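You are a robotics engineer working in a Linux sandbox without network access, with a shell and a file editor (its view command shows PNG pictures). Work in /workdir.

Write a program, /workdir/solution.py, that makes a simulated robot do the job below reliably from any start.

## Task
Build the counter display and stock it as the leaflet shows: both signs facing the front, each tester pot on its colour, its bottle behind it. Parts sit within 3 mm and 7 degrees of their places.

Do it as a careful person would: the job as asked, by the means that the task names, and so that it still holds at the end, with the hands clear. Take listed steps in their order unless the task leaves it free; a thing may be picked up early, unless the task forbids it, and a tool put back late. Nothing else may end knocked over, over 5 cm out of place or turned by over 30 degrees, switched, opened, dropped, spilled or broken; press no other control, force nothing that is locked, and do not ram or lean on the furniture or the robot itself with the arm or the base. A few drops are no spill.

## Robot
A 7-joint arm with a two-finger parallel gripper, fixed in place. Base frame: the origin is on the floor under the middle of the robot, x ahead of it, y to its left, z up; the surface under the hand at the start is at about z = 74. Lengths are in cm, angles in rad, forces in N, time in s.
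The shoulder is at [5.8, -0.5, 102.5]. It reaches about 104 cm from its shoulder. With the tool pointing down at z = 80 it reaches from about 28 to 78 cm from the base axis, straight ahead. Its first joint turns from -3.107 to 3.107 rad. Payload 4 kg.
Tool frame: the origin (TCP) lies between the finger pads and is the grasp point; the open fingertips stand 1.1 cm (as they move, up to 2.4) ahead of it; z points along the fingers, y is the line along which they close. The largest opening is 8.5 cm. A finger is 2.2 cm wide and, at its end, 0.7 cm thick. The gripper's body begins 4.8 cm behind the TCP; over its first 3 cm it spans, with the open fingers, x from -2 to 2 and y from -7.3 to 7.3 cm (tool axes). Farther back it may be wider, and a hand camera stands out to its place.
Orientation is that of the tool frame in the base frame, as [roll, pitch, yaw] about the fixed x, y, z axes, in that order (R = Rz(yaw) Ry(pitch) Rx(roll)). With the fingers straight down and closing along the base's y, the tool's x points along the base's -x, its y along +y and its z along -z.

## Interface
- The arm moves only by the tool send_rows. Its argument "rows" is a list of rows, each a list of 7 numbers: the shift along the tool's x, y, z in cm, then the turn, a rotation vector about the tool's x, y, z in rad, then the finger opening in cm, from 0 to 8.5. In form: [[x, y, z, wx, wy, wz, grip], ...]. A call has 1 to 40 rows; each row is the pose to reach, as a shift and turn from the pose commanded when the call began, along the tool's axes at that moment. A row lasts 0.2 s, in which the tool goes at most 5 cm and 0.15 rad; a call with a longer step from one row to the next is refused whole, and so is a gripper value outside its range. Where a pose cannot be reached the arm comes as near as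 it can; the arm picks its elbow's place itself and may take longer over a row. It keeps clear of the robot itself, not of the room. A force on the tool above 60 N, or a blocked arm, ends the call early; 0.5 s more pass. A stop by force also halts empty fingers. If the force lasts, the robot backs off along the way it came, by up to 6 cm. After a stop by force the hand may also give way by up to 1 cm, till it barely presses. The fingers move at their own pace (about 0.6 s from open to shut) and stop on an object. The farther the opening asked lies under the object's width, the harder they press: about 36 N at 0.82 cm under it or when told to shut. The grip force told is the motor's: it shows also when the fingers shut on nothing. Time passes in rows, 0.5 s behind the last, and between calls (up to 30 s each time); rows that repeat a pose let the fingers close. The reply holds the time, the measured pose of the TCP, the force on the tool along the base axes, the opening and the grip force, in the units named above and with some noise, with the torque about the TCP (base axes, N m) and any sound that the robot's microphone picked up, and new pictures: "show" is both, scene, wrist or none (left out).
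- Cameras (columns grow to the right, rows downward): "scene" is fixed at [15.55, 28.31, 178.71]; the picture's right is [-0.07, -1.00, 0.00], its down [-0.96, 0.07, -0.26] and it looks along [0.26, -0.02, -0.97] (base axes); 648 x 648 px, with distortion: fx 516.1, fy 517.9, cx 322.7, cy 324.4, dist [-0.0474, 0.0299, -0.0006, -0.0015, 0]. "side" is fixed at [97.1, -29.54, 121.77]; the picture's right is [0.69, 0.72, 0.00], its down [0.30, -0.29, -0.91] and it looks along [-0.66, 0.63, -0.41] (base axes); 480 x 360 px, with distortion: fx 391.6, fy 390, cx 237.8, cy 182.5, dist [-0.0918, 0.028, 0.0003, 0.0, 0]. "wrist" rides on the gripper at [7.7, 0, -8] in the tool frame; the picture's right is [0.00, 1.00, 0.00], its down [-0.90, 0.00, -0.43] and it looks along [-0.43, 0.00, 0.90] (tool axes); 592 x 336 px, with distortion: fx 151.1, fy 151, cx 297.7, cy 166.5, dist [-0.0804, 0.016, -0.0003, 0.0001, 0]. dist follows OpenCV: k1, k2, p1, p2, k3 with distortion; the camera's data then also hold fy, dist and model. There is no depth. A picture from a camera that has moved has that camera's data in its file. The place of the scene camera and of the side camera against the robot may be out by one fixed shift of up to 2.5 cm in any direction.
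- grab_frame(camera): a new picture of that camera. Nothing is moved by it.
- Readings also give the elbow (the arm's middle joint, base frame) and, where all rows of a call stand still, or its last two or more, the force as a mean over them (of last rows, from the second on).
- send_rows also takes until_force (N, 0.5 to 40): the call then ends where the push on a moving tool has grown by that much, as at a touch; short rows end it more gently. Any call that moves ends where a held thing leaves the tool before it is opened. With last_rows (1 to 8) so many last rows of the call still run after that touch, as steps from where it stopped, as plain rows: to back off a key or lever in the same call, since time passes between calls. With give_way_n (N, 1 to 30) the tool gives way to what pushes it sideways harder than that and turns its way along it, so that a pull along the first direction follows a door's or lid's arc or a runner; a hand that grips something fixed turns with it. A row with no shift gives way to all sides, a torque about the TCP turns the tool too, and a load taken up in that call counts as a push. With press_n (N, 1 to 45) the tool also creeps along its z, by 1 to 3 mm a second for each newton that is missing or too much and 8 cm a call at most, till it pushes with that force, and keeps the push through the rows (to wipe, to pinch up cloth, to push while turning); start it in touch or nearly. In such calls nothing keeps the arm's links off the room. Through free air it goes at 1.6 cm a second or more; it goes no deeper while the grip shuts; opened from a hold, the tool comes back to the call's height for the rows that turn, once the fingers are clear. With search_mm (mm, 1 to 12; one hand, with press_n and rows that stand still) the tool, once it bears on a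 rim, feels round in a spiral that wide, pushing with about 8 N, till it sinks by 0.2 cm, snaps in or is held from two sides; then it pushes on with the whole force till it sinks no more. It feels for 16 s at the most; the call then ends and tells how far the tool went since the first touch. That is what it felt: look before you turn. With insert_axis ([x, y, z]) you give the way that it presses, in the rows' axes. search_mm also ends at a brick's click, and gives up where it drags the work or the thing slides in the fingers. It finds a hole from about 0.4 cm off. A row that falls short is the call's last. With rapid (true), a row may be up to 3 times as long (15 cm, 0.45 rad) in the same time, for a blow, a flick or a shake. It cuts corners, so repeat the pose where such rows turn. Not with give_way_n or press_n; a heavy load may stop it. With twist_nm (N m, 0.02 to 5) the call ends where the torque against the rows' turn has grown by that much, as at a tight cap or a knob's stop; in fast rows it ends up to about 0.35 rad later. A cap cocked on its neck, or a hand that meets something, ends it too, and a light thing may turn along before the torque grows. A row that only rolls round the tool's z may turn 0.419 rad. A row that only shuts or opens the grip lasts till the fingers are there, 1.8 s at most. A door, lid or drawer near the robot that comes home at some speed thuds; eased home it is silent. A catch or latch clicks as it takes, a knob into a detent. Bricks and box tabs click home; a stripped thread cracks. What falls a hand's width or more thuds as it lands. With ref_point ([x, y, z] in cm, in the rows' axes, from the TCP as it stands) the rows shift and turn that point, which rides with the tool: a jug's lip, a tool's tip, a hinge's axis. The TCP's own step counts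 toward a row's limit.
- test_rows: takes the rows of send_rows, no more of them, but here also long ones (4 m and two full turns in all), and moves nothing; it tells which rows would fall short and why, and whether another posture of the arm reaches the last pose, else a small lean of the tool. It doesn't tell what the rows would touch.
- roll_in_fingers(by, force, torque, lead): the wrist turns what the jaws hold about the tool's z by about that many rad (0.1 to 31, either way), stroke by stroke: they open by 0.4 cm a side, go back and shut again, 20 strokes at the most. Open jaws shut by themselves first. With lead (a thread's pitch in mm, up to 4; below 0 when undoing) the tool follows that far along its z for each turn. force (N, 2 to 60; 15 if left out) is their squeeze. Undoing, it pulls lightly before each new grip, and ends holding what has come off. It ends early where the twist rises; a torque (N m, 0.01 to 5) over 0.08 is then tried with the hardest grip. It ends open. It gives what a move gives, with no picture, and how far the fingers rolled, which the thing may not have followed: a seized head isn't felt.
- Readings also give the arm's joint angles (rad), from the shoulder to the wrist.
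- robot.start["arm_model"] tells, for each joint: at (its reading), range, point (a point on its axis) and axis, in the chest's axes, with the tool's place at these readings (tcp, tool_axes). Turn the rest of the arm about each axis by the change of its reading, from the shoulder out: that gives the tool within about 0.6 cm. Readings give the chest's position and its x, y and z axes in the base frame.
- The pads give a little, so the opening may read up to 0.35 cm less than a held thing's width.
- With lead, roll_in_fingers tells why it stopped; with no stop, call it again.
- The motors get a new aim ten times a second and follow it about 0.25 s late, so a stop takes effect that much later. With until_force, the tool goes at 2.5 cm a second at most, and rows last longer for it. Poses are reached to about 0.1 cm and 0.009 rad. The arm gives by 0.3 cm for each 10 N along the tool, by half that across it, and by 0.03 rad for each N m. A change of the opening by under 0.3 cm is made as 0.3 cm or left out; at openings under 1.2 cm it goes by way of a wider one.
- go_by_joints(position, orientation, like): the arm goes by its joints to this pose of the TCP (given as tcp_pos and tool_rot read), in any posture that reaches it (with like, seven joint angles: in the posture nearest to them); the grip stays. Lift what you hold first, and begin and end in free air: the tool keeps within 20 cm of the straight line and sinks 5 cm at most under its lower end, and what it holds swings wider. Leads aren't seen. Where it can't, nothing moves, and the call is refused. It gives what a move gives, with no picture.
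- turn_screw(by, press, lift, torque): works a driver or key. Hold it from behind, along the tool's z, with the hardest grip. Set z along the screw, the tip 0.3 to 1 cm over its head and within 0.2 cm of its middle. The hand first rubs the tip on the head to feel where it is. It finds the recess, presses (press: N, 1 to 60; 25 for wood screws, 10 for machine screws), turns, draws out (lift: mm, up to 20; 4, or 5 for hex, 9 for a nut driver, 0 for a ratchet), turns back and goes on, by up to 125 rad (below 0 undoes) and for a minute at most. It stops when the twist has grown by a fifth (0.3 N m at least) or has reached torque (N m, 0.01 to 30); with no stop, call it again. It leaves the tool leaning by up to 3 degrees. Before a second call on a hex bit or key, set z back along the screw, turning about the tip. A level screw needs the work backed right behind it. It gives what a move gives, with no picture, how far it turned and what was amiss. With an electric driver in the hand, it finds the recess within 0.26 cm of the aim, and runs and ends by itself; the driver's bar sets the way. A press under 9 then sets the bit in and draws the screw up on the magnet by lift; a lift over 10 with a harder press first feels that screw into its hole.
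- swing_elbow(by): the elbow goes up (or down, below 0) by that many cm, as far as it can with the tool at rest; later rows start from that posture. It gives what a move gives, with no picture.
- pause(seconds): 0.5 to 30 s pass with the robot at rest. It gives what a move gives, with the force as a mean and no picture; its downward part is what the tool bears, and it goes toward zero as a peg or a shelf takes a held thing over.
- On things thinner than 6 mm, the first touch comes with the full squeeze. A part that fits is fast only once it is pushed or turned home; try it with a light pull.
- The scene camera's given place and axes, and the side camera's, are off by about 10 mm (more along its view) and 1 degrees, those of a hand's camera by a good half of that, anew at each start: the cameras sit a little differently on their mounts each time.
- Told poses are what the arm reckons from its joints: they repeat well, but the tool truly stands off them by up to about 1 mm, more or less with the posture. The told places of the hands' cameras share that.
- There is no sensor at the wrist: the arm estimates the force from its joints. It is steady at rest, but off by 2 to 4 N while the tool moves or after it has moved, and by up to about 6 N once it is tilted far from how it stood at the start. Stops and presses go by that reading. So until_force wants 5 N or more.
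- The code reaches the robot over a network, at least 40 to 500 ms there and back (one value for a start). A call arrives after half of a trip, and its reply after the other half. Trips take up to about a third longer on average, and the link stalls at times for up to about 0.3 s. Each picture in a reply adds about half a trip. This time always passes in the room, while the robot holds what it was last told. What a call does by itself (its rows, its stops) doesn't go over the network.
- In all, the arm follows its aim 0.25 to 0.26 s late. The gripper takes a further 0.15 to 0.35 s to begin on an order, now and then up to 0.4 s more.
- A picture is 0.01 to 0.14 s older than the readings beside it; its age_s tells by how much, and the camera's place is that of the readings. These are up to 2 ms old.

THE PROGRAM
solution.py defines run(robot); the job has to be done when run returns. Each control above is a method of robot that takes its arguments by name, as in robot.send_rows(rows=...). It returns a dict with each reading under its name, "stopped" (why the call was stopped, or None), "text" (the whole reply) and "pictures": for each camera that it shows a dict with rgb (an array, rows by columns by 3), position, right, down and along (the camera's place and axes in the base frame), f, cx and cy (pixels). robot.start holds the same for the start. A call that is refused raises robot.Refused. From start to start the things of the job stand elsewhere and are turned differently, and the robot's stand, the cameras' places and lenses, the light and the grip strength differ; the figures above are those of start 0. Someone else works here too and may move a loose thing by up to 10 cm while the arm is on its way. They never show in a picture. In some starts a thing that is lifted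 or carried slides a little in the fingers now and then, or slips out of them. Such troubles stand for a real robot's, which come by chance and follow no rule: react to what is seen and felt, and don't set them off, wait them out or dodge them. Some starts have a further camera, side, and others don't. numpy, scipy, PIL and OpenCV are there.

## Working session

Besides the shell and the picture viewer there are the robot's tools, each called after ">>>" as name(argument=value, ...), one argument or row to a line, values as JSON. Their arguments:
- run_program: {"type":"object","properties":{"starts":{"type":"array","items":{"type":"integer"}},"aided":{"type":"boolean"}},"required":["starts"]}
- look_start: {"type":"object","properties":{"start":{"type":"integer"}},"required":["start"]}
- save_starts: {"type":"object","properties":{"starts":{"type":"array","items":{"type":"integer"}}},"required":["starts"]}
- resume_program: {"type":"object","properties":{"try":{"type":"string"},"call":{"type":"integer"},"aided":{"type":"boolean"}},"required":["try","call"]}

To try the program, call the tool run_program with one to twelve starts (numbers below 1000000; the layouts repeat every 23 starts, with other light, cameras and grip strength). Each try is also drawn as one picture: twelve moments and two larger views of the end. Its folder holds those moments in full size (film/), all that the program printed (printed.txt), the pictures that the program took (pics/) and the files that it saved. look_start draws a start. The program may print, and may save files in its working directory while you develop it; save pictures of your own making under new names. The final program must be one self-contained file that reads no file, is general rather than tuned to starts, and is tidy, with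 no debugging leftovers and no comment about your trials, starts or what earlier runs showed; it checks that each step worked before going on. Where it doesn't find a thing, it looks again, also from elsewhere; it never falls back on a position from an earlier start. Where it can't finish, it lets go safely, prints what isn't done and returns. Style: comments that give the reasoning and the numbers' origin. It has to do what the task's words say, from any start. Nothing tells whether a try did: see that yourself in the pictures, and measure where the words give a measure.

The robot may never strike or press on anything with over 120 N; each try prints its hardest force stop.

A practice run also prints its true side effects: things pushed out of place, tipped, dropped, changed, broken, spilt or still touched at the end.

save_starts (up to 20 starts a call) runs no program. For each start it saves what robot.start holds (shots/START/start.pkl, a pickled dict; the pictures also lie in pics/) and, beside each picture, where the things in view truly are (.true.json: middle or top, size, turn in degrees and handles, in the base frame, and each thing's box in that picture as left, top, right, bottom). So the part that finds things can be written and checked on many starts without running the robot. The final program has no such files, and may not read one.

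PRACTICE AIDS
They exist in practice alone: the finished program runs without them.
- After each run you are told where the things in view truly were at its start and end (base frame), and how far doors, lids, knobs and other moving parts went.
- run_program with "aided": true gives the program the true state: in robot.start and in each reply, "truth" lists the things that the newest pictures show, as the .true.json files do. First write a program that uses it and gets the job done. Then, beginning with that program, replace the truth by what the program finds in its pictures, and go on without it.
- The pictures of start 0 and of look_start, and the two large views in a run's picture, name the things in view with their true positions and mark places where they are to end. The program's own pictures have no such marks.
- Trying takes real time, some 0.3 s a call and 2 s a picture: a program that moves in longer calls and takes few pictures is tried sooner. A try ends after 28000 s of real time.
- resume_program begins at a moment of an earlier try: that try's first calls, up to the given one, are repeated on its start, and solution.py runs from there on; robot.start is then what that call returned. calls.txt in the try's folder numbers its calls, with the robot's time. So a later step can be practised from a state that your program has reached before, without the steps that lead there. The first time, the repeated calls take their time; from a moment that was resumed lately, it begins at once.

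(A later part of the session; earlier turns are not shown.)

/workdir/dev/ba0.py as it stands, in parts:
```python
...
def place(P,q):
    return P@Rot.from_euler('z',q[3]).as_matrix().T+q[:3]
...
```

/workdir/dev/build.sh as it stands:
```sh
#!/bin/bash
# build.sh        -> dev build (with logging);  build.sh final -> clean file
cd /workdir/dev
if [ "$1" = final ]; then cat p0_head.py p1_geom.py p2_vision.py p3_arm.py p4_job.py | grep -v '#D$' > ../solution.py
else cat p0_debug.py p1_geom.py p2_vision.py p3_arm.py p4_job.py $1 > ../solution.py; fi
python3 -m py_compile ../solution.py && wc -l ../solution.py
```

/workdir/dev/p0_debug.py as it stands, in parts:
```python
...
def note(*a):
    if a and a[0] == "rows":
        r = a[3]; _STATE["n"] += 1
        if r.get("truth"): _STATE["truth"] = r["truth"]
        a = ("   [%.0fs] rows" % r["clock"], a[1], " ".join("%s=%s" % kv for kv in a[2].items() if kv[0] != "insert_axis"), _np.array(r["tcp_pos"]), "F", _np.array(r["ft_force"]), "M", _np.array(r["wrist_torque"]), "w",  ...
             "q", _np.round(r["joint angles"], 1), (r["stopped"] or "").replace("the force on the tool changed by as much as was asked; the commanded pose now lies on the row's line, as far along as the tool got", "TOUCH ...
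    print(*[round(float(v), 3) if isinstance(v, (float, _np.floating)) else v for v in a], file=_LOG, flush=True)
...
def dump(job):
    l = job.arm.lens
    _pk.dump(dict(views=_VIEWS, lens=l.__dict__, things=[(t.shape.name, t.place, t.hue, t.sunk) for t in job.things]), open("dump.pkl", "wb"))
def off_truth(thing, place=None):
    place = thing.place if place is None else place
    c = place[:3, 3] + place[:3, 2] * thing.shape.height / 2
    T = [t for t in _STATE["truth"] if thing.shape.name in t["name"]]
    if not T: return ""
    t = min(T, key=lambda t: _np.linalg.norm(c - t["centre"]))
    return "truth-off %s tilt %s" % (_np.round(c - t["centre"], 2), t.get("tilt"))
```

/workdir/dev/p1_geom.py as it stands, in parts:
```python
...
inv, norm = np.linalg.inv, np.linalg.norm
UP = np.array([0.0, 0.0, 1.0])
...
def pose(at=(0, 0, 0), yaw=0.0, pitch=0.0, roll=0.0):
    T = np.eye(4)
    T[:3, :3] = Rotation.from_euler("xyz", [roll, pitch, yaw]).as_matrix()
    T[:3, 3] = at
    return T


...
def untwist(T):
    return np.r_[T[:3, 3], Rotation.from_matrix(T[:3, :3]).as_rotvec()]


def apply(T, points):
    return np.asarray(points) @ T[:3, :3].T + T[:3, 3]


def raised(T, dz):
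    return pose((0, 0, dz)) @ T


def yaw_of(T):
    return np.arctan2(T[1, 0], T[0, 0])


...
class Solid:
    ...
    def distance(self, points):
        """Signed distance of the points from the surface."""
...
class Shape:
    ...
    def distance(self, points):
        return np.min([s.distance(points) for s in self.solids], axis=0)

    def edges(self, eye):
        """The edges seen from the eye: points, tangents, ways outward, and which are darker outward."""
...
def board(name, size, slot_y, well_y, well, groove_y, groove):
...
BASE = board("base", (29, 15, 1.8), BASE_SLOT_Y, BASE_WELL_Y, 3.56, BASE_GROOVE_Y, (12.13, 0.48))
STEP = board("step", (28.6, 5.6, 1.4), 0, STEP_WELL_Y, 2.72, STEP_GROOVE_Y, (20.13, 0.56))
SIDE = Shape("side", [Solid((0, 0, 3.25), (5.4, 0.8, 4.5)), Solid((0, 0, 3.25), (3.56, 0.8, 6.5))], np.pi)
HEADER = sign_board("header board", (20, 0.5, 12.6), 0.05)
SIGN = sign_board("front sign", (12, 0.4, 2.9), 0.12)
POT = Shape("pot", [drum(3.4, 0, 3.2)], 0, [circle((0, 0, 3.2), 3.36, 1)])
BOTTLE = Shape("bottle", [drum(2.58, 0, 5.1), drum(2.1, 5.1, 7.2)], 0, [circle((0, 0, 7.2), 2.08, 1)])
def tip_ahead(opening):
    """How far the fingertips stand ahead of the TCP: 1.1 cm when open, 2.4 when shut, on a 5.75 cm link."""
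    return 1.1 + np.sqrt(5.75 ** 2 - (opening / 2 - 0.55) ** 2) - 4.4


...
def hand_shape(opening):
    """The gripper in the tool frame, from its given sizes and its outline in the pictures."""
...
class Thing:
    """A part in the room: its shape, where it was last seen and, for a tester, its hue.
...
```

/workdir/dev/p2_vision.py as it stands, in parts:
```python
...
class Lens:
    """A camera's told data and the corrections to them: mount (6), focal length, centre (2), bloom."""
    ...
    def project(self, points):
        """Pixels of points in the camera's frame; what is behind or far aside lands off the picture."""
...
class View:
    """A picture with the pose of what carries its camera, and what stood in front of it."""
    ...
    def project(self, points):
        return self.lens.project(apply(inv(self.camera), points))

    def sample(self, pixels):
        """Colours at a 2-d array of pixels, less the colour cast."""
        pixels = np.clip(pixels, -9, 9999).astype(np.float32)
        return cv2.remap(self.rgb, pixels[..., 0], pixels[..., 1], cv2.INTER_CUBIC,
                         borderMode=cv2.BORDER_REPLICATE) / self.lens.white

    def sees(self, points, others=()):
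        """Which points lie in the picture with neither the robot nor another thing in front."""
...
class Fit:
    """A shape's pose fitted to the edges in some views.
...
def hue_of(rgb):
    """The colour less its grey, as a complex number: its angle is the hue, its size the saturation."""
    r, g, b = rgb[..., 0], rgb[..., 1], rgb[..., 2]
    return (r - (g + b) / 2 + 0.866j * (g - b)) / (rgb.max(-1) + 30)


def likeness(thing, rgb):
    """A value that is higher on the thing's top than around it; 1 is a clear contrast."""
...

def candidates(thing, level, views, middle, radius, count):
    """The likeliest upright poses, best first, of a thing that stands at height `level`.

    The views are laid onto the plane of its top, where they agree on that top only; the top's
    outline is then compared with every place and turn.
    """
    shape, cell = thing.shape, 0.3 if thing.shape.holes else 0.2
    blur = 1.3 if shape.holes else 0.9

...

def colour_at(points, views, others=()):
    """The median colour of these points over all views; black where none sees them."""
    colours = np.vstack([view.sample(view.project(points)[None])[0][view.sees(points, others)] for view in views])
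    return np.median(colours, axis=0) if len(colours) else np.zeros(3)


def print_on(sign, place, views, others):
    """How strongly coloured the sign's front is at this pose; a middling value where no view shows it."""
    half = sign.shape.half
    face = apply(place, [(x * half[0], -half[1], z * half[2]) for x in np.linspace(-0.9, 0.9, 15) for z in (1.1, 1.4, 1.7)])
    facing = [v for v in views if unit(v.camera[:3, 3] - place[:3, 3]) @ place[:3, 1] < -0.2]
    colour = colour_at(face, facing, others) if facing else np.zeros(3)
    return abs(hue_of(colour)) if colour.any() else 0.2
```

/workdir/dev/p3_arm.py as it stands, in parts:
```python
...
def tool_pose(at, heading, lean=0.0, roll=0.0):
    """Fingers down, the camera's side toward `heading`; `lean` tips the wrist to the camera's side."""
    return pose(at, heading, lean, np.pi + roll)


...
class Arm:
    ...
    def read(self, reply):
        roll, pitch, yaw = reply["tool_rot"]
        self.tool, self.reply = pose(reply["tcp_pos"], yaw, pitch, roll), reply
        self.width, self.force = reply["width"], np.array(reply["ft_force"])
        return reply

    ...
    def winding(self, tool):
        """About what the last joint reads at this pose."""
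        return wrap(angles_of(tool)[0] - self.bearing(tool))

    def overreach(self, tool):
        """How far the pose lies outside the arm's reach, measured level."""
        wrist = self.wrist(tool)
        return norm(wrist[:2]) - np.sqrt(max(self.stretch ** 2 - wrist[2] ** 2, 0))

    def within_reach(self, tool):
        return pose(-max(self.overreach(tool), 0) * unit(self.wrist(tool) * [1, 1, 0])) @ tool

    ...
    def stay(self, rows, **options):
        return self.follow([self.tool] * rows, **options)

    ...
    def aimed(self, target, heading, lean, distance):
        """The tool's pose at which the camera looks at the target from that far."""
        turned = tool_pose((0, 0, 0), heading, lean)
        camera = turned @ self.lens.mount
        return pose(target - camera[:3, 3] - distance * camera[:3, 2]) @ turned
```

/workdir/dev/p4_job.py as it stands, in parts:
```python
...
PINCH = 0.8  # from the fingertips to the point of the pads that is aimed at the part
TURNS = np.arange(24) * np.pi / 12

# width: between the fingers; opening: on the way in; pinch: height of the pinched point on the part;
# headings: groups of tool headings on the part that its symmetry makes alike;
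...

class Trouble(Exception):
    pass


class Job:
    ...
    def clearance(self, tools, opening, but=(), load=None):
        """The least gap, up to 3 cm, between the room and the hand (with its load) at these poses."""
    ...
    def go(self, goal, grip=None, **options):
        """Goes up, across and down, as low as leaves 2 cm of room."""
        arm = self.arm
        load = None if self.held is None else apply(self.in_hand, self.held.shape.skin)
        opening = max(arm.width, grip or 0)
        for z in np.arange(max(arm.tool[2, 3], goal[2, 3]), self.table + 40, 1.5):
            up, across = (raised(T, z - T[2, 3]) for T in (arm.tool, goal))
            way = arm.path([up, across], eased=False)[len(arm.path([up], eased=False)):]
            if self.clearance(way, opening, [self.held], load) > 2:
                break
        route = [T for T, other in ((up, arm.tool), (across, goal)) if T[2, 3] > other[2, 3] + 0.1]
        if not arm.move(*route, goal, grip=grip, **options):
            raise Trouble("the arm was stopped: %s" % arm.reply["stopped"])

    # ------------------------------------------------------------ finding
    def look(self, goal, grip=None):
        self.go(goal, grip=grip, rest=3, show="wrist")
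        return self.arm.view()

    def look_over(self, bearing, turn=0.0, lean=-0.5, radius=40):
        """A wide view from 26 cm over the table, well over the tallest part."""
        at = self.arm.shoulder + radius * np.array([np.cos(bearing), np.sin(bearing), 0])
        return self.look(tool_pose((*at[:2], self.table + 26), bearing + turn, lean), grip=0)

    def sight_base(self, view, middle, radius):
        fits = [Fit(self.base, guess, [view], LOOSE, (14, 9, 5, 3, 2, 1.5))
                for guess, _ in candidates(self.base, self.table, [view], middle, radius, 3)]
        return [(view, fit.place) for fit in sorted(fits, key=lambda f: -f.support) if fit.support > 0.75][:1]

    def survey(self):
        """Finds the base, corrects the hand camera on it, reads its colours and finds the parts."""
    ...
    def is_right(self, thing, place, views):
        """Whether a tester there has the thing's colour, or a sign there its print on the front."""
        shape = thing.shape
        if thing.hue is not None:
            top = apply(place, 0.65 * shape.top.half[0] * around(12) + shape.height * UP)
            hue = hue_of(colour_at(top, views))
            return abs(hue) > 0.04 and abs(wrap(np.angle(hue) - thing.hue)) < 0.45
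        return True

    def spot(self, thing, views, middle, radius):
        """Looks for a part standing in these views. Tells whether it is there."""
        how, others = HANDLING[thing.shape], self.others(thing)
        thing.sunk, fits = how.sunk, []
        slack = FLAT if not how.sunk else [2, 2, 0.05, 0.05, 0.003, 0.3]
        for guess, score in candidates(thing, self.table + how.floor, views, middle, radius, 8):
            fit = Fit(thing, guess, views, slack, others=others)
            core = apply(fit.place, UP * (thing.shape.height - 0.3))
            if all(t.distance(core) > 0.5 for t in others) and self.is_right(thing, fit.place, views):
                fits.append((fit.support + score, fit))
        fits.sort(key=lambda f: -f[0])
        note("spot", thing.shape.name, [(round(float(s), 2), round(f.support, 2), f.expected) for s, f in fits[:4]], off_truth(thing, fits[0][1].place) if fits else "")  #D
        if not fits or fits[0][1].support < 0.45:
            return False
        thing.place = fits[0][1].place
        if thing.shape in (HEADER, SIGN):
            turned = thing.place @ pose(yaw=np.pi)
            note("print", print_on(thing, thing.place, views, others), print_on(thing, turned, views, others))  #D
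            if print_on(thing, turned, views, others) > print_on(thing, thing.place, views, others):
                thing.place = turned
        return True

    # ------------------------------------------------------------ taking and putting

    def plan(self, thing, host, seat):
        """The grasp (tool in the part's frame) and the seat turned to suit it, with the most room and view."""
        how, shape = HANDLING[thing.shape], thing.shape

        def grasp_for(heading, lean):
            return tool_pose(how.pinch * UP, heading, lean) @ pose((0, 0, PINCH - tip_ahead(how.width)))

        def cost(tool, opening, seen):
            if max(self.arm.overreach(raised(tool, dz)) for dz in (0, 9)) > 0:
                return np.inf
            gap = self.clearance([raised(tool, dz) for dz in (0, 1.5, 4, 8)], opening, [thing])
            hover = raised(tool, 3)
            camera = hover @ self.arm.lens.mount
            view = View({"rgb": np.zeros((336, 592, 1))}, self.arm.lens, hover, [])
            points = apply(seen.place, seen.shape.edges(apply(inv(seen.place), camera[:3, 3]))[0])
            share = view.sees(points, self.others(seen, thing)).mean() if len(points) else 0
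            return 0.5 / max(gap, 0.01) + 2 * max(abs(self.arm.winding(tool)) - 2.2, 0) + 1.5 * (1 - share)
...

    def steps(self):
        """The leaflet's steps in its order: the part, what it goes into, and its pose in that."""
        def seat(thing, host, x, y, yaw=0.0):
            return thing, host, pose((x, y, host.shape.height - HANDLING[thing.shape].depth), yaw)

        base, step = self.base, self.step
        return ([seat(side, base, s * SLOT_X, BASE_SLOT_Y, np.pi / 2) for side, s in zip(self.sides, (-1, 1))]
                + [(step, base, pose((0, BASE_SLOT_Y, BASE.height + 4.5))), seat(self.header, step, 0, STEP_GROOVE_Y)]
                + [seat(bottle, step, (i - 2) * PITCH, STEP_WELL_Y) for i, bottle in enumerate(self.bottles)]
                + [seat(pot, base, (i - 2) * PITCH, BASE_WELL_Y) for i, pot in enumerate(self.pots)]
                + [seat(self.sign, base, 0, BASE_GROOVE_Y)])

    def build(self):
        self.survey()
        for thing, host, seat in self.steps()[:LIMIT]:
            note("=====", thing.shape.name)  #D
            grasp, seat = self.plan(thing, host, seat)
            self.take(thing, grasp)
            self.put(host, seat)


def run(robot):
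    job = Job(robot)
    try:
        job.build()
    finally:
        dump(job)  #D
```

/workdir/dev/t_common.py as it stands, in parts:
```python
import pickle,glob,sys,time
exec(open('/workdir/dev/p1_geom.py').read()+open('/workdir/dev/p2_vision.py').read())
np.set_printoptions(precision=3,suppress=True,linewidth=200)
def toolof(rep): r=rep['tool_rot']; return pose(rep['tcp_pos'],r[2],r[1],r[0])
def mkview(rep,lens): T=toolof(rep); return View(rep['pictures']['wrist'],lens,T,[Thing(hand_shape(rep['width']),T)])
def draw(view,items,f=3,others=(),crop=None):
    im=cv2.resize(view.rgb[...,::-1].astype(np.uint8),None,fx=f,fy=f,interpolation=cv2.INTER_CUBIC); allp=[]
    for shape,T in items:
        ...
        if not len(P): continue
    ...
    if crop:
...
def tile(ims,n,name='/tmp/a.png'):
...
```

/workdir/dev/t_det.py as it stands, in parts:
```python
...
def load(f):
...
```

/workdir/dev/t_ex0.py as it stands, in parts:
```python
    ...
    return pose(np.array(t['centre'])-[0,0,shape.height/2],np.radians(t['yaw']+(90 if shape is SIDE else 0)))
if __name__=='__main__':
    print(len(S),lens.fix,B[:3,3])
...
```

View /workdir/runs/007_start0/film.png

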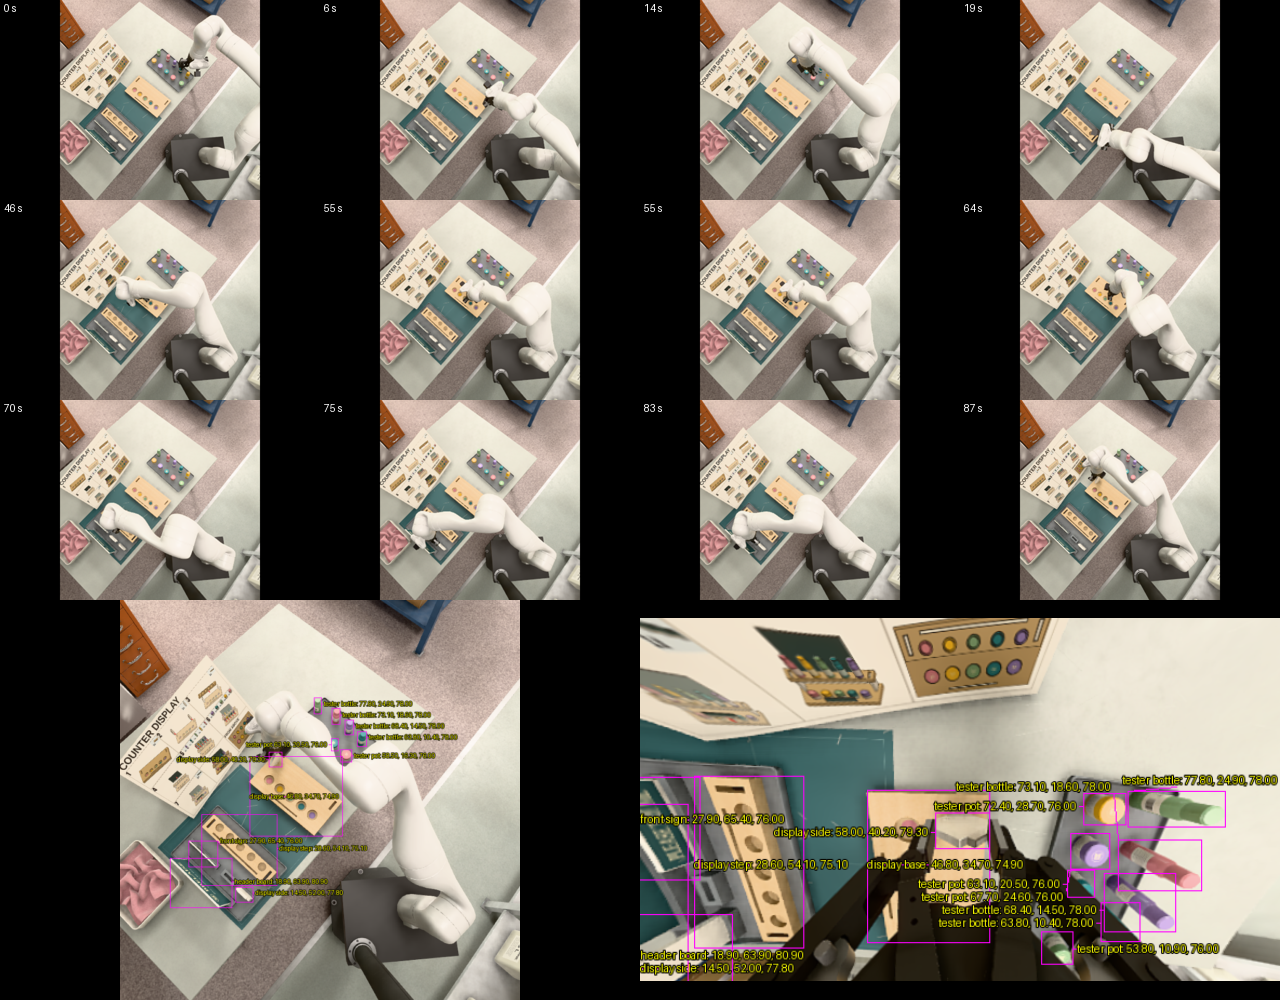

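```bash
cd /workdir/dev
python3 - <<'E'
s=open('p2_vision.py').read()
a=s.index('def candidates('); b=s.index('def colour_at(')
s=s[:a]+'''def candidates(thing, rest, views, middle, radius, count):
    """The likeliest poses, best first, of a thing that rests as `rest`, but for a shift and a turn about z.

    The views are laid onto a level cut through the thing, where they agree on that cut only; its
    outline is then compared with every place and turn.
    """
    shape, upright = thing.shape, rest[2, 2] > 0.9
    cell, blur = (0.3, 1.3) if shape.holes else (0.2, 0.9)
    skin = apply(rest, shape.skin)
    low, high = skin[:, 2].min(), skin[:, 2].max() - 0.01
    # A bottle's pale cap alone is too faint; a tester on its side is widest at its axis.
    shares = (1,) if shape.period else (0.5,) if abs(rest[2, 2]) < 0.5 else (1, 0.8, 0.6) if shape is BOTTLE else (1,)

    def outline(picture):
        return cv2.GaussianBlur(picture, (0, 0), blur) - cv2.GaussianBlur(picture, (0, 0), 3 * blur)

    def plane(extent, z):
        line = np.arange(-int(extent / cell), int(extent / cell) + 1) * cell
        return np.stack([*np.meshgrid(line, line), np.full((len(line),) * 2, z)], -1)

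    size = norm(skin[:, :2], axis=1).max()
    total, weight = 0, 0.5 * len(shares)
    for share, view in itertools.product(shares, views):
        ground = plane(radius + size, low + share * (high - low)) + [middle[0], middle[1], 0]
        free = cv2.resize(view.sees(ground[::4, ::4]).astype(np.float32), ground.shape[:2])
        total = total + free * np.tanh(outline(likeness(thing, view.sample(view.project(ground)))))
        weight = weight + free
    evidence = (total / weight).astype(np.float32)
    cut = apply(inv(rest), plane(size + 1.5, low + shares[0] * (high - low)))
    inside = shape.distance(cut)
    for hole in shape.holes:
        inside = np.maximum(inside, -hole.distance(cut))
    stencil = outline(cv2.GaussianBlur((inside < 0).astype(np.float32), (0, 0), 0.5))
    stencil /= np.abs(stencil).sum()
    # Between two turns the ends move by 2 cells. A board's holes tell its front, a plate's outline does not.
    span = np.pi if shape.period and not shape.holes else 2 * np.pi if shape.holes or abs(rest[2, 2]) < 0.5 else 0
    yaws = np.arange(0, span + 1e-3, 2 * cell / size)
    best, best_yaw = np.full(evidence.shape, -1, np.float32), np.zeros(evidence.shape)
    for yaw in yaws:
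        turn = cv2.getRotationMatrix2D((len(stencil) // 2,) * 2, -np.degrees(yaw), 1)
        score = cv2.filter2D(evidence, -1, cv2.warpAffine(stencil, turn, stencil.shape), borderType=0)
        best_yaw[score > best] = yaw
        best = np.maximum(best, score)
    peaks = np.argwhere((best == maximum_filter(best, int(2 / cell))) & (best > 0.05))
    peaks = sorted(map(tuple, peaks), key=lambda k: -best[k])[:count]
    return [(pose((*ground[k][:2], 0), best_yaw[k]) @ rest, best[k]) for k in peaks]


'''+s[b:]
s=s.replace("shape, upright = thing.shape, rest[2, 2] > 0.9","shape = thing.shape")
a=s.index('def print_on(')
s=s[:a]+'''def print_on(sign, view, others):
    """How strongly coloured the face is that the sign turns to the view, between its letters."""
    half = sign.shape.half
    face = apply(sign.place, [(x * half[0], 0, z * half[2]) for x in np.linspace(-0.9, 0.9, 19) for z in (1.1, 1.4, 1.7)])
    colours = view.sample(view.project(face)[None])[0][view.sees(face, others)]
    return np.percentile(np.abs(hue_of(colours)), 75) if len(colours) else 0.0
'''
open('p2_vision.py','w').write(s)

s=open('p4_job.py').read()
a=s.index('# width: between'); b=s.index('class Trouble')
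s=s[:a]+'''# width: between the fingers; opening: on the way in; low: height of the fingertips on the part;
# headings: groups of tool headings on the part that its symmetry makes alike;
# floor: height of the part's foot over the table in its tray; sunk: depth in its holder; depth: of its hole.
Handling = collections.namedtuple("Handling", "width opening low headings leans floor sunk depth")
LEANS = (0, -0.2, 0.2, -0.4, 0.4, -0.55)
HANDLING = {
    # By its edges: across its faces the hand would be too wide to pass the header board behind it.
    SIDE: Handling(5.4, 6.2, 3.3, [[np.pi / 2, -np.pi / 2]], LEANS, 0.6, 1.05, 1.0),
    STEP: Handling(5.6, 7.0, 0.25, [[0], [np.pi]], LEANS[:5], 0.4, 0, 1.0),
    HEADER: Handling(0.5, 2.6, 9.5, [[0], [np.pi]], LEANS, 0.6, 1.05, 1.0),
    SIGN: Handling(0.4, 2.2, 1.35, [[0], [np.pi]], LEANS[:5], 0.6, 1.05, 1.0),
    POT: Handling(3.4, 4.6, 1.4, [TURNS], LEANS, 0.4, 0, 1.0),
    # By its cap, which keeps the hand above the header board.
    BOTTLE: Handling(2.1, 3.8, 5.3, [TURNS], LEANS, 0.4, 0, 1.0),
}


'''+s[b:]
s=s.replace('candidates(self.base, self.table, [view]','candidates(self.base, pose(self.table * UP), [view]')
s=s.replace('''            if self.clearance(way, opening, [self.held], load) > 2:
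                break
''','''            # An empty hand also stays over a bottle's height, in case one has been moved into its way.
            high = self.held or z > self.table + 12 or norm(goal[:2, 3] - arm.tool[:2, 3]) < 5
            if high and self.clearance(way, opening, [self.held], load) > 2:
                break
''')
s=s.replace('''        if not arm.move(*route, goal, grip=grip, **options):
            raise Trouble("the arm was stopped: %s" % arm.reply["stopped"])
''','''        self.move(*route, goal, grip=grip, **options)

    def move(self, *goals, **options):
        if not self.arm.move(*goals, **options):
            raise Trouble(self.arm.reply["stopped"])
''')
a=s.index('    def spot('); 
s=s[:a]+'''    def spot(self, thing, views, middle, radius):
        """Looks for a part standing in these views. Tells whether it is there."""
        how, others = HANDLING[thing.shape], self.others(thing)
        thing.sunk, fits = how.sunk, []
        slack = [2, 2, 0.3, 0.003, 0.003, 0.3] if not how.sunk else [2, 2, 0.05, 0.05, 0.003, 0.3]
        for guess, score in candidates(thing, pose((self.table + how.floor) * UP), views, middle, radius, 8):
            fit = Fit(thing, guess, views, slack, others=others)
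            core = apply(fit.place, UP * (thing.shape.height - 0.3))
            if all(t.distance(core) > 0.5 for t in others) and self.is_right(thing, fit.place, views):
                fits.append((fit.support + score, fit))
        fits.sort(key=lambda f: -f[0])
        note("spot", thing.shape.name, [(round(float(s), 2), round(f.support, 2), f.expected) for s, f in fits[:3]], off_truth(thing, fits[0][1].place) if fits else "")  #D
        if not fits or fits[0][1].support < 0.5:
            return False
        thing.place = fits[0][1].place
        return True

    def look_at(self, point, heading, lean=-0.3, distance=22):
        """A view of the point, from higher up if the hand has no room there."""
        goal = self.arm.within_reach(self.arm.aimed(point, heading, lean, distance))
        while self.clearance([goal], 0) < 2.5 or goal[2, 3] < self.table + 12:
            goal = self.arm.within_reach(raised(goal, 1))
        return self.look(goal, 0)

    def find(self, thing):
        """Looks for a thing around its last place, then all over the table."""
        last, thing.place = thing.place, None
        middle = (self.base.place if last is None else last)[:3, 3]
        bearing = np.arctan2(*(middle - self.arm.shoulder)[1::-1])
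        views = [self.look_at(middle, bearing + turn) for turn in (-1.2, 1.2)]
        if not self.spot(thing, views, middle, 14):
            views = [self.look_over(bearing + d) for d in (-0.5, 0, 0.5)]
            if not self.spot(thing, views, middle, 45):
                raise Trouble("not found")

    # ------------------------------------------------------------ taking and putting

    def plan(self, thing, host, seat):
        """The grasp (tool in the part's frame) and the seat turned to suit it, with the most room and view."""
        how, shape = HANDLING[thing.shape], thing.shape

        def grasp_for(heading, lean):
            pinch = how.low + PINCH * np.cos(lean) + 1.1 * abs(np.sin(lean))
            return tool_pose(pinch * UP, heading, lean) @ pose((0, 0, PINCH - tip_ahead(how.width)))

        def cost(tool, opening, seen, lift):
            if self.arm.overreach(raised(tool, lift)) > 0:
                return np.inf
            gap = self.clearance([raised(tool, dz) for dz in (0, 1.5, 4, 8)], opening, [thing])
            hover = raised(tool, 3)
            camera = hover @ self.arm.lens.mount
            view = View({"rgb": np.zeros((336, 592, 1))}, self.arm.lens, hover, [])
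            points = apply(seen.place, seen.shape.edges(apply(inv(seen.place), camera[:3, 3]))[0])
            share = view.sees(points, self.others(seen, thing)).mean() if len(points) else 0
            return 0.5 / max(gap, 0.01) + 2 * max(abs(self.arm.winding(tool)) - 2.2, 0) + 1.5 * (1 - share)

        plans = []
        for headings, lean in itertools.product(how.headings, how.leans):
            grasps = [grasp_for(heading, lean) for heading in headings]
            take = [cost(thing.place @ g, how.opening, thing, 6 if shape.period else 9) for g in grasps]
            if min(take) < np.inf:
                put = [cost(host.place @ seat @ g, how.width + 0.7, host, 4) for g in grasps]
                i, j = np.argmin(take), np.argmin(put)
                plans.append((take[i] + put[j] + abs(lean + 0.05), grasps[i], seat @ pose(yaw=headings[j] - headings[i]), (lean, take[i], put[j])))
        best = min(plans, key=lambda p: p[0])
        note("plan", shape.name, np.array(best[3]), "wind", self.arm.winding(thing.place @ best[1]), self.arm.winding(host.place @ best[2] @ best[1]))  #D
        return best[1:3]

    def refit(self, thing, views, slack, reaches=(5, 3, 2, 1.5)):
        fit = Fit(thing, thing.place, views, slack, reaches, self.others(thing))
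        note("fit", thing.shape.name, "sup", fit.support, fit.expected, "d", untwist(inv(thing.place) @ fit.place), off_truth(thing, fit.place))  #D
        if fit.support > 0.45:
            thing.place = fit.place
        return fit.support > 0.45

    def face(self, sign):
        """Looks at a sign's face, and at the other if this one is blank; turns its pose to have the print in front."""
        if self.step.place[:3, 1] @ sign.place[:3, 1] < 0:
            sign.place = sign.place @ pose(yaw=np.pi)
        for _ in range(2):
            middle = apply(sign.place, sign.shape.height * 0.6 * UP)
            view = self.look_at(middle, yaw_of(sign.place) - np.pi / 2, 0.2, 17)
            self.refit(sign, [view], [1, 1, 0.03, 0.03, 0.003, 0.1])
            note("print", print_on(sign, view, self.others(sign)))  #D
            if print_on(sign, view, self.others(sign)) > 0.17:
                return view
            sign.place = sign.place @ pose(yaw=np.pi)
        raise Trouble("no print to be seen")

    def take(self, thing, host, seat):
        arm, how = self.arm, HANDLING[thing.shape]
        views = [self.face(thing)] if thing.shape in (HEADER, SIGN) else []
        grasp, seat = self.plan(thing, host, seat)
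        over = thing.shape.height - how.low
        slack = [1, 1, 0.03 if how.sunk else 0.3, 0.03 if how.sunk else 0.003, 0.003, 0.1]
        views.append(self.look(raised(thing.place @ grasp, max(over + 3, 9 - how.low)), how.opening))
        if not self.refit(thing, views[-1:], slack):
            raise Trouble("moved")
        self.move(raised(thing.place @ grasp, over + 1), rest=1)
        arrived = arm.move(thing.place @ grasp, pace=0.5, until_force=8, rest=3, show="wrist")
        views.append(arm.view())
        if not (arrived and Fit(thing, thing.place, views[-1:], slack, others=self.others(thing)).support > 0.45 and self.refit(thing, views, slack)):
            arm.move(raised(arm.tool, over + 3), pace=1.5)
            raise Trouble("moved late")
        arm.stay(6, grip=how.width - 1, show="wrist")
        note("closed", arm.width, arm.reply["finger_force"])  #D
        self.refit(thing, [arm.view()], [0.1, 0.1, 0.02, 0.01, 0.01, 0.03])
        self.held, self.in_hand = thing, inv(arm.tool) @ thing.place
        note("in hand", untwist(grasp @ self.in_hand))  #D
        self.move(pose(3 * thing.place[:3, 2]) @ arm.tool, pace=0.7, rest=3, show="wrist")
        thing.sunk = 0
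        self.check_hand(arm.view())
        return seat

    def check_hand(self, view):
        thing = self.held
        thing.place = self.arm.tool @ self.in_hand
        loose = Fit(thing, thing.place, [view], [0.5, 0.5, 0.5, 0.1, 0.1, 0.1], (12, 8, 5, 3, 2, 1.5), self.others(thing))
        note("HAND", thing.shape.name, off_truth(thing), "loose", loose.support, untwist(inv(thing.place) @ loose.place), "w", self.arm.width)  #D
        if not self.refit(thing, [view], [0.05, 0.05, 0.05, 0.01, 0.01, 0.01]) and loose.support > 0.5:
            thing.place = loose.place
        self.in_hand = inv(self.arm.tool) @ thing.place

    def put(self, host, seat):
        arm, thing = self.arm, self.held
        how = HANDLING[thing.shape]

        def over_seat(dz):
            return raised(host.place @ seat, dz) @ inv(self.in_hand)

        def off_seat():
            return untwist(inv(host.place @ seat) @ arm.tool @ self.in_hand)

        view = self.look(over_seat(how.depth + 3))
        self.check_hand(view)
        if not self.refit(host, [view], [0.5, 0.5, 0.05, 0.003, 0.003, 0.03]):
            raise Trouble("host moved")
        self.move(over_seat(how.depth + 0.5), rest=3, show="wrist")
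        view = arm.view()
        self.check_hand(view)
        self.refit(host, [view], [0.1, 0.1, 0.05, 0.003, 0.003, 0.01])
        arm.move(over_seat(-0.3), pace=0.12, until_force=6)
        note("DOWN", off_seat())  #D
        down = (-arm.tool[2, :3]).tolist()
        if off_seat()[2] > 0.45:
            arm.stay(10, press_n=10, search_mm=3, insert_axis=down, show="wrist")
            note("SEARCHED", off_seat())  #D
            self.check_hand(arm.view())
            if off_seat()[2] > 0.45:
                raise Trouble("not in")
        arm.move(raised(arm.tool, 0.1))
        arm.stay(5, grip=how.width + 0.7)
        self.held, thing.place, thing.sunk = None, host.place @ seat, how.depth * (thing.shape is not STEP)
        arm.move(raised(arm.tool, thing.shape.height - how.low + 2), pace=1.5, rest=3, show="wrist")
        view = arm.view()
        self.refit(host, [view], [0.5, 0.5, 0.05, 0.003, 0.003, 0.03])
        self.refit(thing, [view], [0.1, 0.1, 0.1, 0.01, 0.01, 0.01])
        note("SEATED", untwist(inv(host.place @ seat) @ thing.place))  #D

'''+s[s.index('    def steps(self)'):s.index('    def build(self)')]+'''    def build(self):
        self.survey()
        failed = []
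        for thing, host, seat in self.steps():
            note("=====", thing.shape.name)  #D
            if host in failed or thing is self.step and failed:
                failed.append(thing)
                continue
            for attempt in range(3):
                try:
                    if thing.place is None or attempt:
                        self.find(thing)
                    self.put(host, self.take(thing, host, seat))
                    break
                except Trouble as trouble:
                    note("TROUBLE", thing.shape.name, trouble, self.arm.tool[:3, 3])  #D
                    if self.held:
                        self.arm.stay(3, show="wrist"); self.arm.view(); note("DROP", off_truth(thing, self.arm.tool @ self.in_hand))
                        at = (self.arm.tool @ self.in_hand)[:3, 3]
                        self.held, thing.place = None, None
                        self.arm.stay(5, grip=self.arm.width + 2)
                        self.arm.move(self.arm.within_reach(raised(self.arm.tool, 10)), pace=1.5)
                        for turn in (-1.2, 0, 1.2):
                            self.look_at(np.array([at[0], at[1], 76]), self.arm.bearing(self.arm.tool) + turn)
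                        thing.place = pose(at)
                        note("REST", off_truth(thing))
                        thing.place = None
                        failed.append(thing)
                        break
            else:
                failed.append(thing)


def run(robot):
    job = Job(robot)
    try:
        job.build()
    finally:
        dump(job)  #D
'''
open('p4_job.py','w').write(s)
E
./build.sh
```

```text
995 ../solution.py
```

>>> run_program(
  starts=[0,3,4],
  aided=true,
)

```text
start 0: the program ran to its end; ended at 380 s after 105 calls; force stops 0; side effects: none; picture: runs/008_start0/film.png
truly, at the start (base frame, cm): display base middle [46.8, 34.7, 74.9], turned -133.0 degrees; display side middle [19.8, 57.3, 77.8], turned -45.0 degrees; display side middle [14.5, 52.0, 77.8], turned -45.0 degrees; display step middle [28.6, 54.1, 75.1], turned 45.0 degrees; header board middle [18.9, 63.8, 80.9], turned 45.0 degrees; front sign middle [27.9, 65.4, 76.0], turned 45.0 degrees; tester pot middle [58.5, 16.3, 76.0], turned -48.0 degrees; tester bottle middle [73.1, 18.6, 78.0], turned -48.0 degrees; tester pot middle [72.4, 28.7, 76.0], turned -48.0 degrees; tester bottle middle [59.2, 6.2, 78.0], turned -48.0 degrees; tester pot middle [53.8, 10.9, 76.0], turned 131.0 degrees; tester bottle middle [77.8, 24.9, 78.0], turned 129.0 degrees; tester pot middle [63.1, 20.5, 76.0], turned -48.0 degrees; tester bottle middle [63.8, 10.4, 78.0], turned -48.0 degrees; tester pot middle [67.7, 24.6, 76.0], turned -48.0 degrees; tester bottle middle [68.4, 14.5, 78.0], turned -48.0 degrees
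truly, at the end (base frame, cm): display base middle [46.7, 34.9, 74.9], turned -133.0 degrees; display side middle [63.0, 48.4, 74.4], turned 121.0 degrees; display side middle [41.1, 22.6, 78.0], turned -133.0 degrees; display step middle [28.6, 54.1, 75.1], turned 45.0 degrees; header board middle [18.9, 63.9, 80.9], turned 45.0 degrees; front sign middle [27.9, 65.4, 76.0], turned 45.0 degrees; tester pot middle [51.4, 43.7, 76.6], turned -91.0 degrees; tester bottle middle [73.1, 18.6, 78.0], turned -48.0 degrees; tester pot middle [48.1, 40.1, 76.6], turned 44.0 degrees; tester bottle middle [59.2, 6.2, 78.0], turned -48.0 degrees; tester pot middle [44.8, 36.7, 76.6], turned -153.0 degrees; tester bottle middle [77.8, 24.9, 78.0], turned 129.0 degrees; tester pot middle [41.5, 33.2, 76.6], turned 39.0 degrees; tester bottle middle [63.8, 10.4, 78.0], turned -48.0 degrees; tester pot middle [38.3, 29.7, 76.6], turned -76.0 degrees; tester bottle middle [68.4, 14.5, 78.0], turned -48.0 degrees

start 3: the program ran to its end; ended at 702 s after 205 calls; force stops 0; side effects: none; picture: runs/008_start3/film.png
truly, at the start (base frame, cm): display base middle [60.1, 35.7, 74.9], turned -52.0 degrees; display side middle [30.4, 53.7, 77.8], turned -45.0 degrees; display side middle [25.1, 48.4, 77.8], turned -45.0 degrees; display step middle [39.2, 50.6, 75.1], turned 45.0 degrees; header board middle [29.5, 60.3, 80.9], turned 45.0 degrees; front sign middle [38.5, 61.9, 76.0], turned 45.0 degrees; tester pot middle [68.0, 11.2, 76.0], turned -44.0 degrees; tester bottle middle [82.4, 14.6, 78.0], turned -44.0 degrees; tester pot middle [80.9, 24.6, 76.0], turned -44.0 degrees; tester bottle middle [69.4, 1.2, 78.0], turned -44.0 degrees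; tester pot middle [63.7, 6.8, 76.0], turned -44.0 degrees; tester bottle middle [86.7, 19.0, 78.0], turned -44.0 degrees; tester pot middle [72.3, 15.7, 76.0], turned -44.0 degrees; tester bottle middle [73.7, 5.7, 78.0], turned -44.0 degrees; tester pot middle [76.6, 20.1, 76.0], turned -44.0 degrees; tester bottle middle [78.0, 10.1, 78.0], turned -44.0 degrees
truly, at the end (base frame, cm): display base middle [60.1, 35.7, 74.9], turned -52.0 degrees; display side middle [55.8, 48.4, 78.0], turned -52.0 degrees; display side middle [71.4, 28.2, 78.0], turned 128.0 degrees; display step middle [63.6, 38.3, 81.0], turned -52.0 degrees; header board middle [51.6, 29.4, 75.5], turned -53.0 degrees; front sign middle [38.5, 61.9, 76.0], turned 45.0 degrees; tester pot middle [51.4, 46.2, 77.5], turned -164.0 degrees; tester bottle middle [57.1, 45.3, 84.5], turned -128.0 degrees; tester pot middle [57.0, 39.3, 77.5], turned -59.0 degrees; tester bottle middle [60.0, 41.6, 84.5], turned 69.0 degrees; tester pot middle [58.7, 34.6, 77.2], turned -71.0 degrees; tester bottle middle [63.0, 37.8, 84.5], turned 68.0 degrees; tester pot middle [61.2, 30.5, 77.2], turned 99.0 degrees; tester bottle middle [65.9, 33.9, 84.5], turned -129.0 degrees; tester pot middle [63.8, 27.2, 77.1], turned 10.0 degrees; tester bottle middle [68.8, 30.2, 84.5], turned -97.0 degrees

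start 4: the program ran to its end; ended at 408 s after 111 calls; force stops 0; side effects: none; picture: runs/008_start4/film.png
truly, at the start (base frame, cm): display base middle [39.0, 36.9, 74.9], turned 131.0 degrees; display side middle [11.1, 55.9, 77.8], turned -46.0 degrees; display side middle [5.7, 50.7, 77.8], turned -46.0 degrees; display step middle [19.9, 52.6, 75.1], turned 44.0 degrees; header board middle [10.3, 62.5, 80.9], turned 44.0 degrees; front sign middle [19.4, 63.9, 76.0], turned 44.0 degrees; tester pot middle [51.7, 15.4, 76.0], turned -44.0 degrees; tester bottle middle [66.0, 18.8, 78.0], turned -44.0 degrees; tester pot middle [64.6, 28.8, 76.0], turned -44.0 degrees; tester bottle middle [53.2, 5.3, 78.0], turned -44.0 degrees; tester pot middle [47.2, 9.2, 76.0], turned 0.0 degrees; tester bottle middle [70.3, 23.3, 78.0], turned -44.0 degrees; tester pot middle [56.0, 19.8, 76.0], turned -44.0 degrees; tester bottle middle [57.5, 9.8, 78.0], turned -44.0 degrees; tester pot middle [60.3, 24.3, 76.0], turned -44.0 degrees; tester bottle middle [61.8, 14.3, 78.0], turned -44.0 degrees
truly, at the end (base frame, cm): display base middle [35.2, 31.6, 74.9], turned 131.0 degrees; display side middle [39.1, 20.5, 78.5], turned 134.0 degrees; display side middle [27.5, 43.7, 79.1], turned -50.0 degrees; display step middle [19.8, 52.7, 75.1], turned 44.0 degrees; header board middle [10.0, 62.7, 80.9], turned 44.0 degrees; front sign middle [46.6, 44.6, 74.2], turned 144.0 degrees; tester pot middle [48.6, 32.1, 75.7], turned -49.0 degrees; tester bottle middle [66.0, 18.8, 78.0], turned -44.0 degrees; tester pot middle [44.9, 36.0, 75.7], turned -33.0 degrees; tester bottle middle [53.2, 5.3, 78.0], turned -44.0 degrees; tester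 pot middle [42.7, 40.1, 75.7], turned -50.0 degrees; tester bottle middle [70.3, 23.3, 78.0], turned -44.0 degrees; tester pot middle [37.9, 42.5, 75.7], turned 131.0 degrees; tester bottle middle [57.5, 9.8, 78.0], turned -44.0 degrees; tester pot middle [36.1, 47.3, 75.7], turned -48.0 degrees; tester bottle middle [61.8, 14.3, 78.0], turned -44.0 degrees
```

```bash
cd /workdir && cat > dev/lg.sh <<'E'
#!/bin/bash
# lg.sh run_dir pattern [width]
sed 's/  */ /g; s/\[ /[/g' /workdir/runs/$1/log.txt | grep -E "$2" | cut -c1-${3:-170}
E
chmod +x dev/lg.sh; for s in 0 3 4; do echo "#### $s"; dev/lg.sh 008_start$s "=====|TROUBLE|DROP|REST|SEARCHED|print|left the tool|sound|thud" | awk '/=====/{printf "%s ",$2; next}{print ""; printf "%s ", $0}' ; echo; done
```

```text
#### 0
side 
 [93s] rows 21 [58.4 40.69 84.1 ] F [0.3 1.5 -1.5] M [-0.22 0.19 -0.04] w 4.41 ff 0.0 q [0.7 0.9 0. 1.2 -0.1 0.9 0.2] stopped in row 20: the held thing left the tool; the 
TROUBLE side stopped in row 20: the held thing left the tool; the commanded pose is now the measured one [58.4 40.69 84.1 ] 
DROP truth-off [-4.4 -7.52 7.4 ] tilt 90 
REST truth-off [-4.42 -7.53 7.4 ] tilt 90 side step header bottle bottle bottle bottle bottle pot pot 
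SEARCHED [-0.084 0.263 0. 0.011 0.002 0.024] pot pot pot front 
print 0.114 
print 0.0 
TROUBLE front sign no print to be seen [27.15 63.13 86.56] 
print 0.111 
print 0.0 
TROUBLE front sign no print to be seen [27.13 63.12 86.53] 
print 0.119 
print 0.0 
TROUBLE front sign no print to be seen [27.07 63.24 86.55] 
#### 3
side side step header 
print 0.075 
print 0.395 
SEARCHED [0.051 -2.943 0.951 0.007 -0.003 -0.001] 
TROUBLE header board not in [62.58 37.48 93.66] 
DROP truth-off [-0.01 0.15 -0.09] tilt 0 
REST truth-off [9.55 7.24 12.21] tilt 103 bottle bottle 
SEARCHED [-0.264 -0.207 -0.042 -0.001 0.008 -0.004] bottle bottle bottle pot 
TROUBLE pot host moved [51.65 41.9 82.61] 
DROP truth-off [0.06 0. -0.12] tilt 1 
REST truth-off [0.86 -4.4 2.78] tilt 89 pot 
TROUBLE pot host moved [54.6 38.13 82.74] 
DROP truth-off [0.03 -0.07 -0.14] tilt 0 
REST truth-off [-1.78 -1.27 2.86] tilt 87 pot 
TROUBLE pot host moved [58.1 33.4 82.79] 
DROP truth-off [0.13 0.18 -0.1 ] tilt 0 
REST truth-off [-0.47 -0.53 3.2 ] tilt 61 pot 
TROUBLE pot moved late [72.14 15.28 83.04] 
TROUBLE pot host moved [60.91 29.75 82.62] 
DROP truth-off [0.11 0.1 -0.11] tilt 0 
REST truth-off [-0.5 -0.21 3.19] tilt 39 pot 
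TROUBLE pot host moved [63.87 25.89 82.56] 
DROP truth-off [0.06 0.21 -0.14] tilt 0 
REST truth-off [0.16 -0.7 3.26] tilt 65 front 
print 0.115 
print 0.098 
TROUBLE front sign no print to be seen [39.32 61.4 86.7 ] 
print 0.11 
print 0.113 
TROUBLE front sign no print to be seen [39.39 61.25 86.53] 
print 0.114 
print 0.11 
TROUBLE front sign no print to be seen [39.46 61.28 86.49] 
#### 4
side 
TROUBLE side host moved [44.03 24.68 84.38] 
DROP truth-off [0.1 0.05 0.06] tilt 1 
REST truth-off [5.1 4.05 3.56] tilt 90 side 
TROUBLE side host moved [27.57 43.49 84.65] 
DROP truth-off [-0.1 0.13 0.19] tilt 2 
REST truth-off [-0.21 0.03 2.89] tilt 0 step header bottle bottle bottle bottle bottle pot 
TROUBLE pot host moved [47.2 31.44 82.51] 
DROP truth-off [0.01 0.17 -0.21] tilt 0 
REST truth-off [-1.39 -0.62 4.69] tilt 89 pot 
TROUBLE pot host moved [44.61 34.4 82.89] 
DROP truth-off [0.03 0.04 0.07] tilt 1 
REST truth-off [-0.88 -0.95 4.67] tilt 89 pot 
TROUBLE pot host moved [40.84 38.64 82.5 ] 
DROP truth-off [0.04 0.09 -0.01] tilt 0 
REST truth-off [-1.96 -1.21 4.59] tilt 89 pot 
TROUBLE pot host moved [37.56 42.21 82.42] 
DROP truth-off [0.11 -0.01 -0.21] tilt 1 
REST truth-off [-0.29 -0.31 4.69] tilt 89 pot 
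TROUBLE pot host moved [34.4 45.9 82.53] 
DROP truth-off [0.18 -0.09 -0.18] tilt 1 
REST truth-off [-1.62 -1.5 4.72] tilt 89 front 
print 0.184 
TROUBLE front sign host moved [43.92 40.77 82.81] 
DROP truth-off [0.02 0.07 0. ] tilt 0 
REST truth-off [-2.98 -3.53 6.1 ] tilt 90 
```

```bash
cd /workdir && dev/lg.sh 008_start3 "." 200 | awk '/===== header/{p=1} /REST/{if(p) exit} p' | grep -v "rows [0-9]* \[" ; cat > dev/t_run.py <<'E'
from t_common import *
def load_run(name):
    D=pickle.load(open(f'/workdir/runs/{name}/dump.pkl','rb'))
    lens=Lens.__new__(Lens); lens.__dict__.update(D['lens'])
    V=[]
    for d in D['views']:
        v=View(d,lens,d['tool'],[Thing(hand_shape(round(d['width'],1)),d['tool'])]); v.truth=d['truth']; v.width=d['width']; V.append(v)
    return V,D
SH={'display base':BASE,'display step':STEP,'display side':SIDE,'header board':HEADER,'front sign':SIGN,'tester pot':POT,'tester bottle':BOTTLE}
def truepose(t):
    shape=SH[t['name']]
    return pose(np.array(t['centre'])-[0,0,shape.height/2],np.radians(t['yaw']+(90 if shape is SIDE else 0)))
def show(name,idx,n=3,f=1.05,crop=None):
    V,D=load_run(name); ims=[]
    for i in idx:
        im=V[i].rgb[...,::-1].astype(np.uint8)
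        if crop: im=im[crop[1]:crop[3],crop[0]:crop[2]]
        im=cv2.resize(im,None,fx=f,fy=f,interpolation=cv2.INTER_CUBIC); cv2.putText(im,str(i),(5,20),0,.7,(0,0,255),2); ims.append(im)
    tile(ims,n)
if __name__=='__main__':
    a=sys.argv
    show(a[1],[int(x) for x in a[2].split(',')],int(a[3]) if len(a)>3 else 3,float(a[4]) if len(a)>4 else 1.05,[int(x) for x in a[5].split(',')] if len(a)>5 else None)
E
dev/lg.sh 008_start0 "view|print" | grep -B1 print | head -4
```

```text
===== header board
 view 31
fit header board sup 0.677 164 d [0.152 0.499 -0.019 0.06 -0. -0.005] truth-off [-0. 0.09 0.02] tilt 3
print 0.075
 view 32
fit header board sup 0.811 164 d [-0.08 0.416 -0.027 0.043 -0. -0. ] truth-off [-0.16 0.14 -0.02] tilt 3
print 0.395
plan header board [0. 0.167 inf] wind -0.434 -1.511
 view 33
fit header board sup 0.921 114 d [0.06 -0.099 -0. -0.012 -0. 0.002] truth-off [-0.1 0.16 -0.02] tilt 3
 [198s] rows 12 until_force=8 [29.26 60.41 86.55] F [-1.9 0.8 0.6] M [0.19 -0.13 0.01] w 2.6 ff 0.0 q [1.4 1. 0.5 0.9 -0.4 1.3 -0.2] 
 view 34
fit header board sup 0.899 346 d [-0.029 0.019 -0.041 0.001 0. 0.001] truth-off [-0.13 0.15 -0.06] tilt 3
closed 0.52 30.4
 view 35
fit header board sup 0.963 54 d [0.007 -0.034 -0.001 0.005 -0.003 -0.002] truth-off [-0.2 -0. -0.06] tilt 2
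in hand [-0.029 0.176 -0.096 0.013 -0.002 0.001]
 view 36
HAND header board truth-off [-0.08 -0.01 -0.11] tilt 1 loose 0.944 [0.194 0.013 0.026 0.002 0.002 -0.003] w 0.47
fit header board sup 0.907 54 d [0.003 -0.002 -0.006 0.001 -0.002 -0.003] truth-off [-0.08 -0.02 -0.12] tilt 1
 view 37
HAND header board truth-off [-0.03 0.19 -0.08] tilt 1 loose 0.821 [0.115 0.116 0.091 0.008 0.009 -0.002] w 0.47
fit header board sup 0.796 54 d [-0.003 0.002 0.003 -0.001 0.001 -0.001] truth-off [-0.02 0.19 -0.07] tilt 1
fit step sup 0.919 173 d [-0.04 -0.064 -0.002 0. -0. -0.002] truth-off [0.04 0. -0.05] tilt 0
 view 38
HAND header board truth-off [-0.05 0.13 -0.11] tilt 1 loose 0.889 [0.197 0.01 0.022 0.001 0.002 -0.001] w 0.47
fit header board sup 0.889 54 d [0.002 -0. -0.01 -0. -0.002 -0.001] truth-off [-0.05 0.14 -0.12] tilt 1
fit step sup 0.846 156 d [0.017 -0.012 0.001 0. -0. 0. ] truth-off [0.04 -0.02 -0.04] tilt 0
 [215s] rows 34 until_force=6 [62.39 37.63 93.67] F [-2.2 0.6 -0.2] M [0. -0.2 0.03] w 0.47 ff 30.5 q [0.7 1.1 0.7 0.5 -0.6 1.7 -1.3] stopped in row 19: TOUCH 
DOWN [-0.172 -3.099 0.962 -0.001 -0.004 -0.003]
 [232s] rows 10 press_n=10 search_mm=3 [62.58 37.48 93.66] F [-1. 2.6 5.8] M [-0.22 -0.35 -0.03] w 0.47 ff 30.9 q [0.7 1.1 0.7 0.5 -0.6 1.7 -1.3] the tool went since the first touch: [0.24, -0.14, 0.0
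SEARCHED [0.051 -2.943 0.951 0.007 -0.003 -0.001]
 view 39
HAND header board truth-off [0. 0.15 -0.09] tilt 0 loose 0.926 [0.165 0.05 0.034 0.005 0.008 0.003] w 0.47
fit header board sup 0.87 54 d [-0.005 -0.001 0.005 0.001 0. 0.003] truth-off [-0. 0.15 -0.09] tilt 0
TROUBLE header board not in [62.58 37.48 93.66]
 view 40
DROP truth-off [-0.01 0.15 -0.09] tilt 0
 view 41
 view 42
 view 43
 view 61
print 0.114
 view 62
print 0.0
```

```bash
cd /workdir/dev && dev=1; ./lg.sh 008_start0 "view|TROUBLE side|DROP" | head -22 | tr '\n' ' ' | cut -c1-400; python3 t_run.py 008_start0 13,14,15,16,61,62 3
```

```text
 view 0  view 1  view 2  view 3  view 4  view 5  view 6  view 7  view 8  view 9  view 10  view 11  view 12  view 13 TROUBLE side stopped in row 20: the held thing left the tool; the commanded pose is now the measured one [58.4 40.69 84.1 ]  view 14 DROP truth-off [-4.4 -7.52 7.4 ] tilt 90  view 15  view 16  view 17  view 18  view 19 
```

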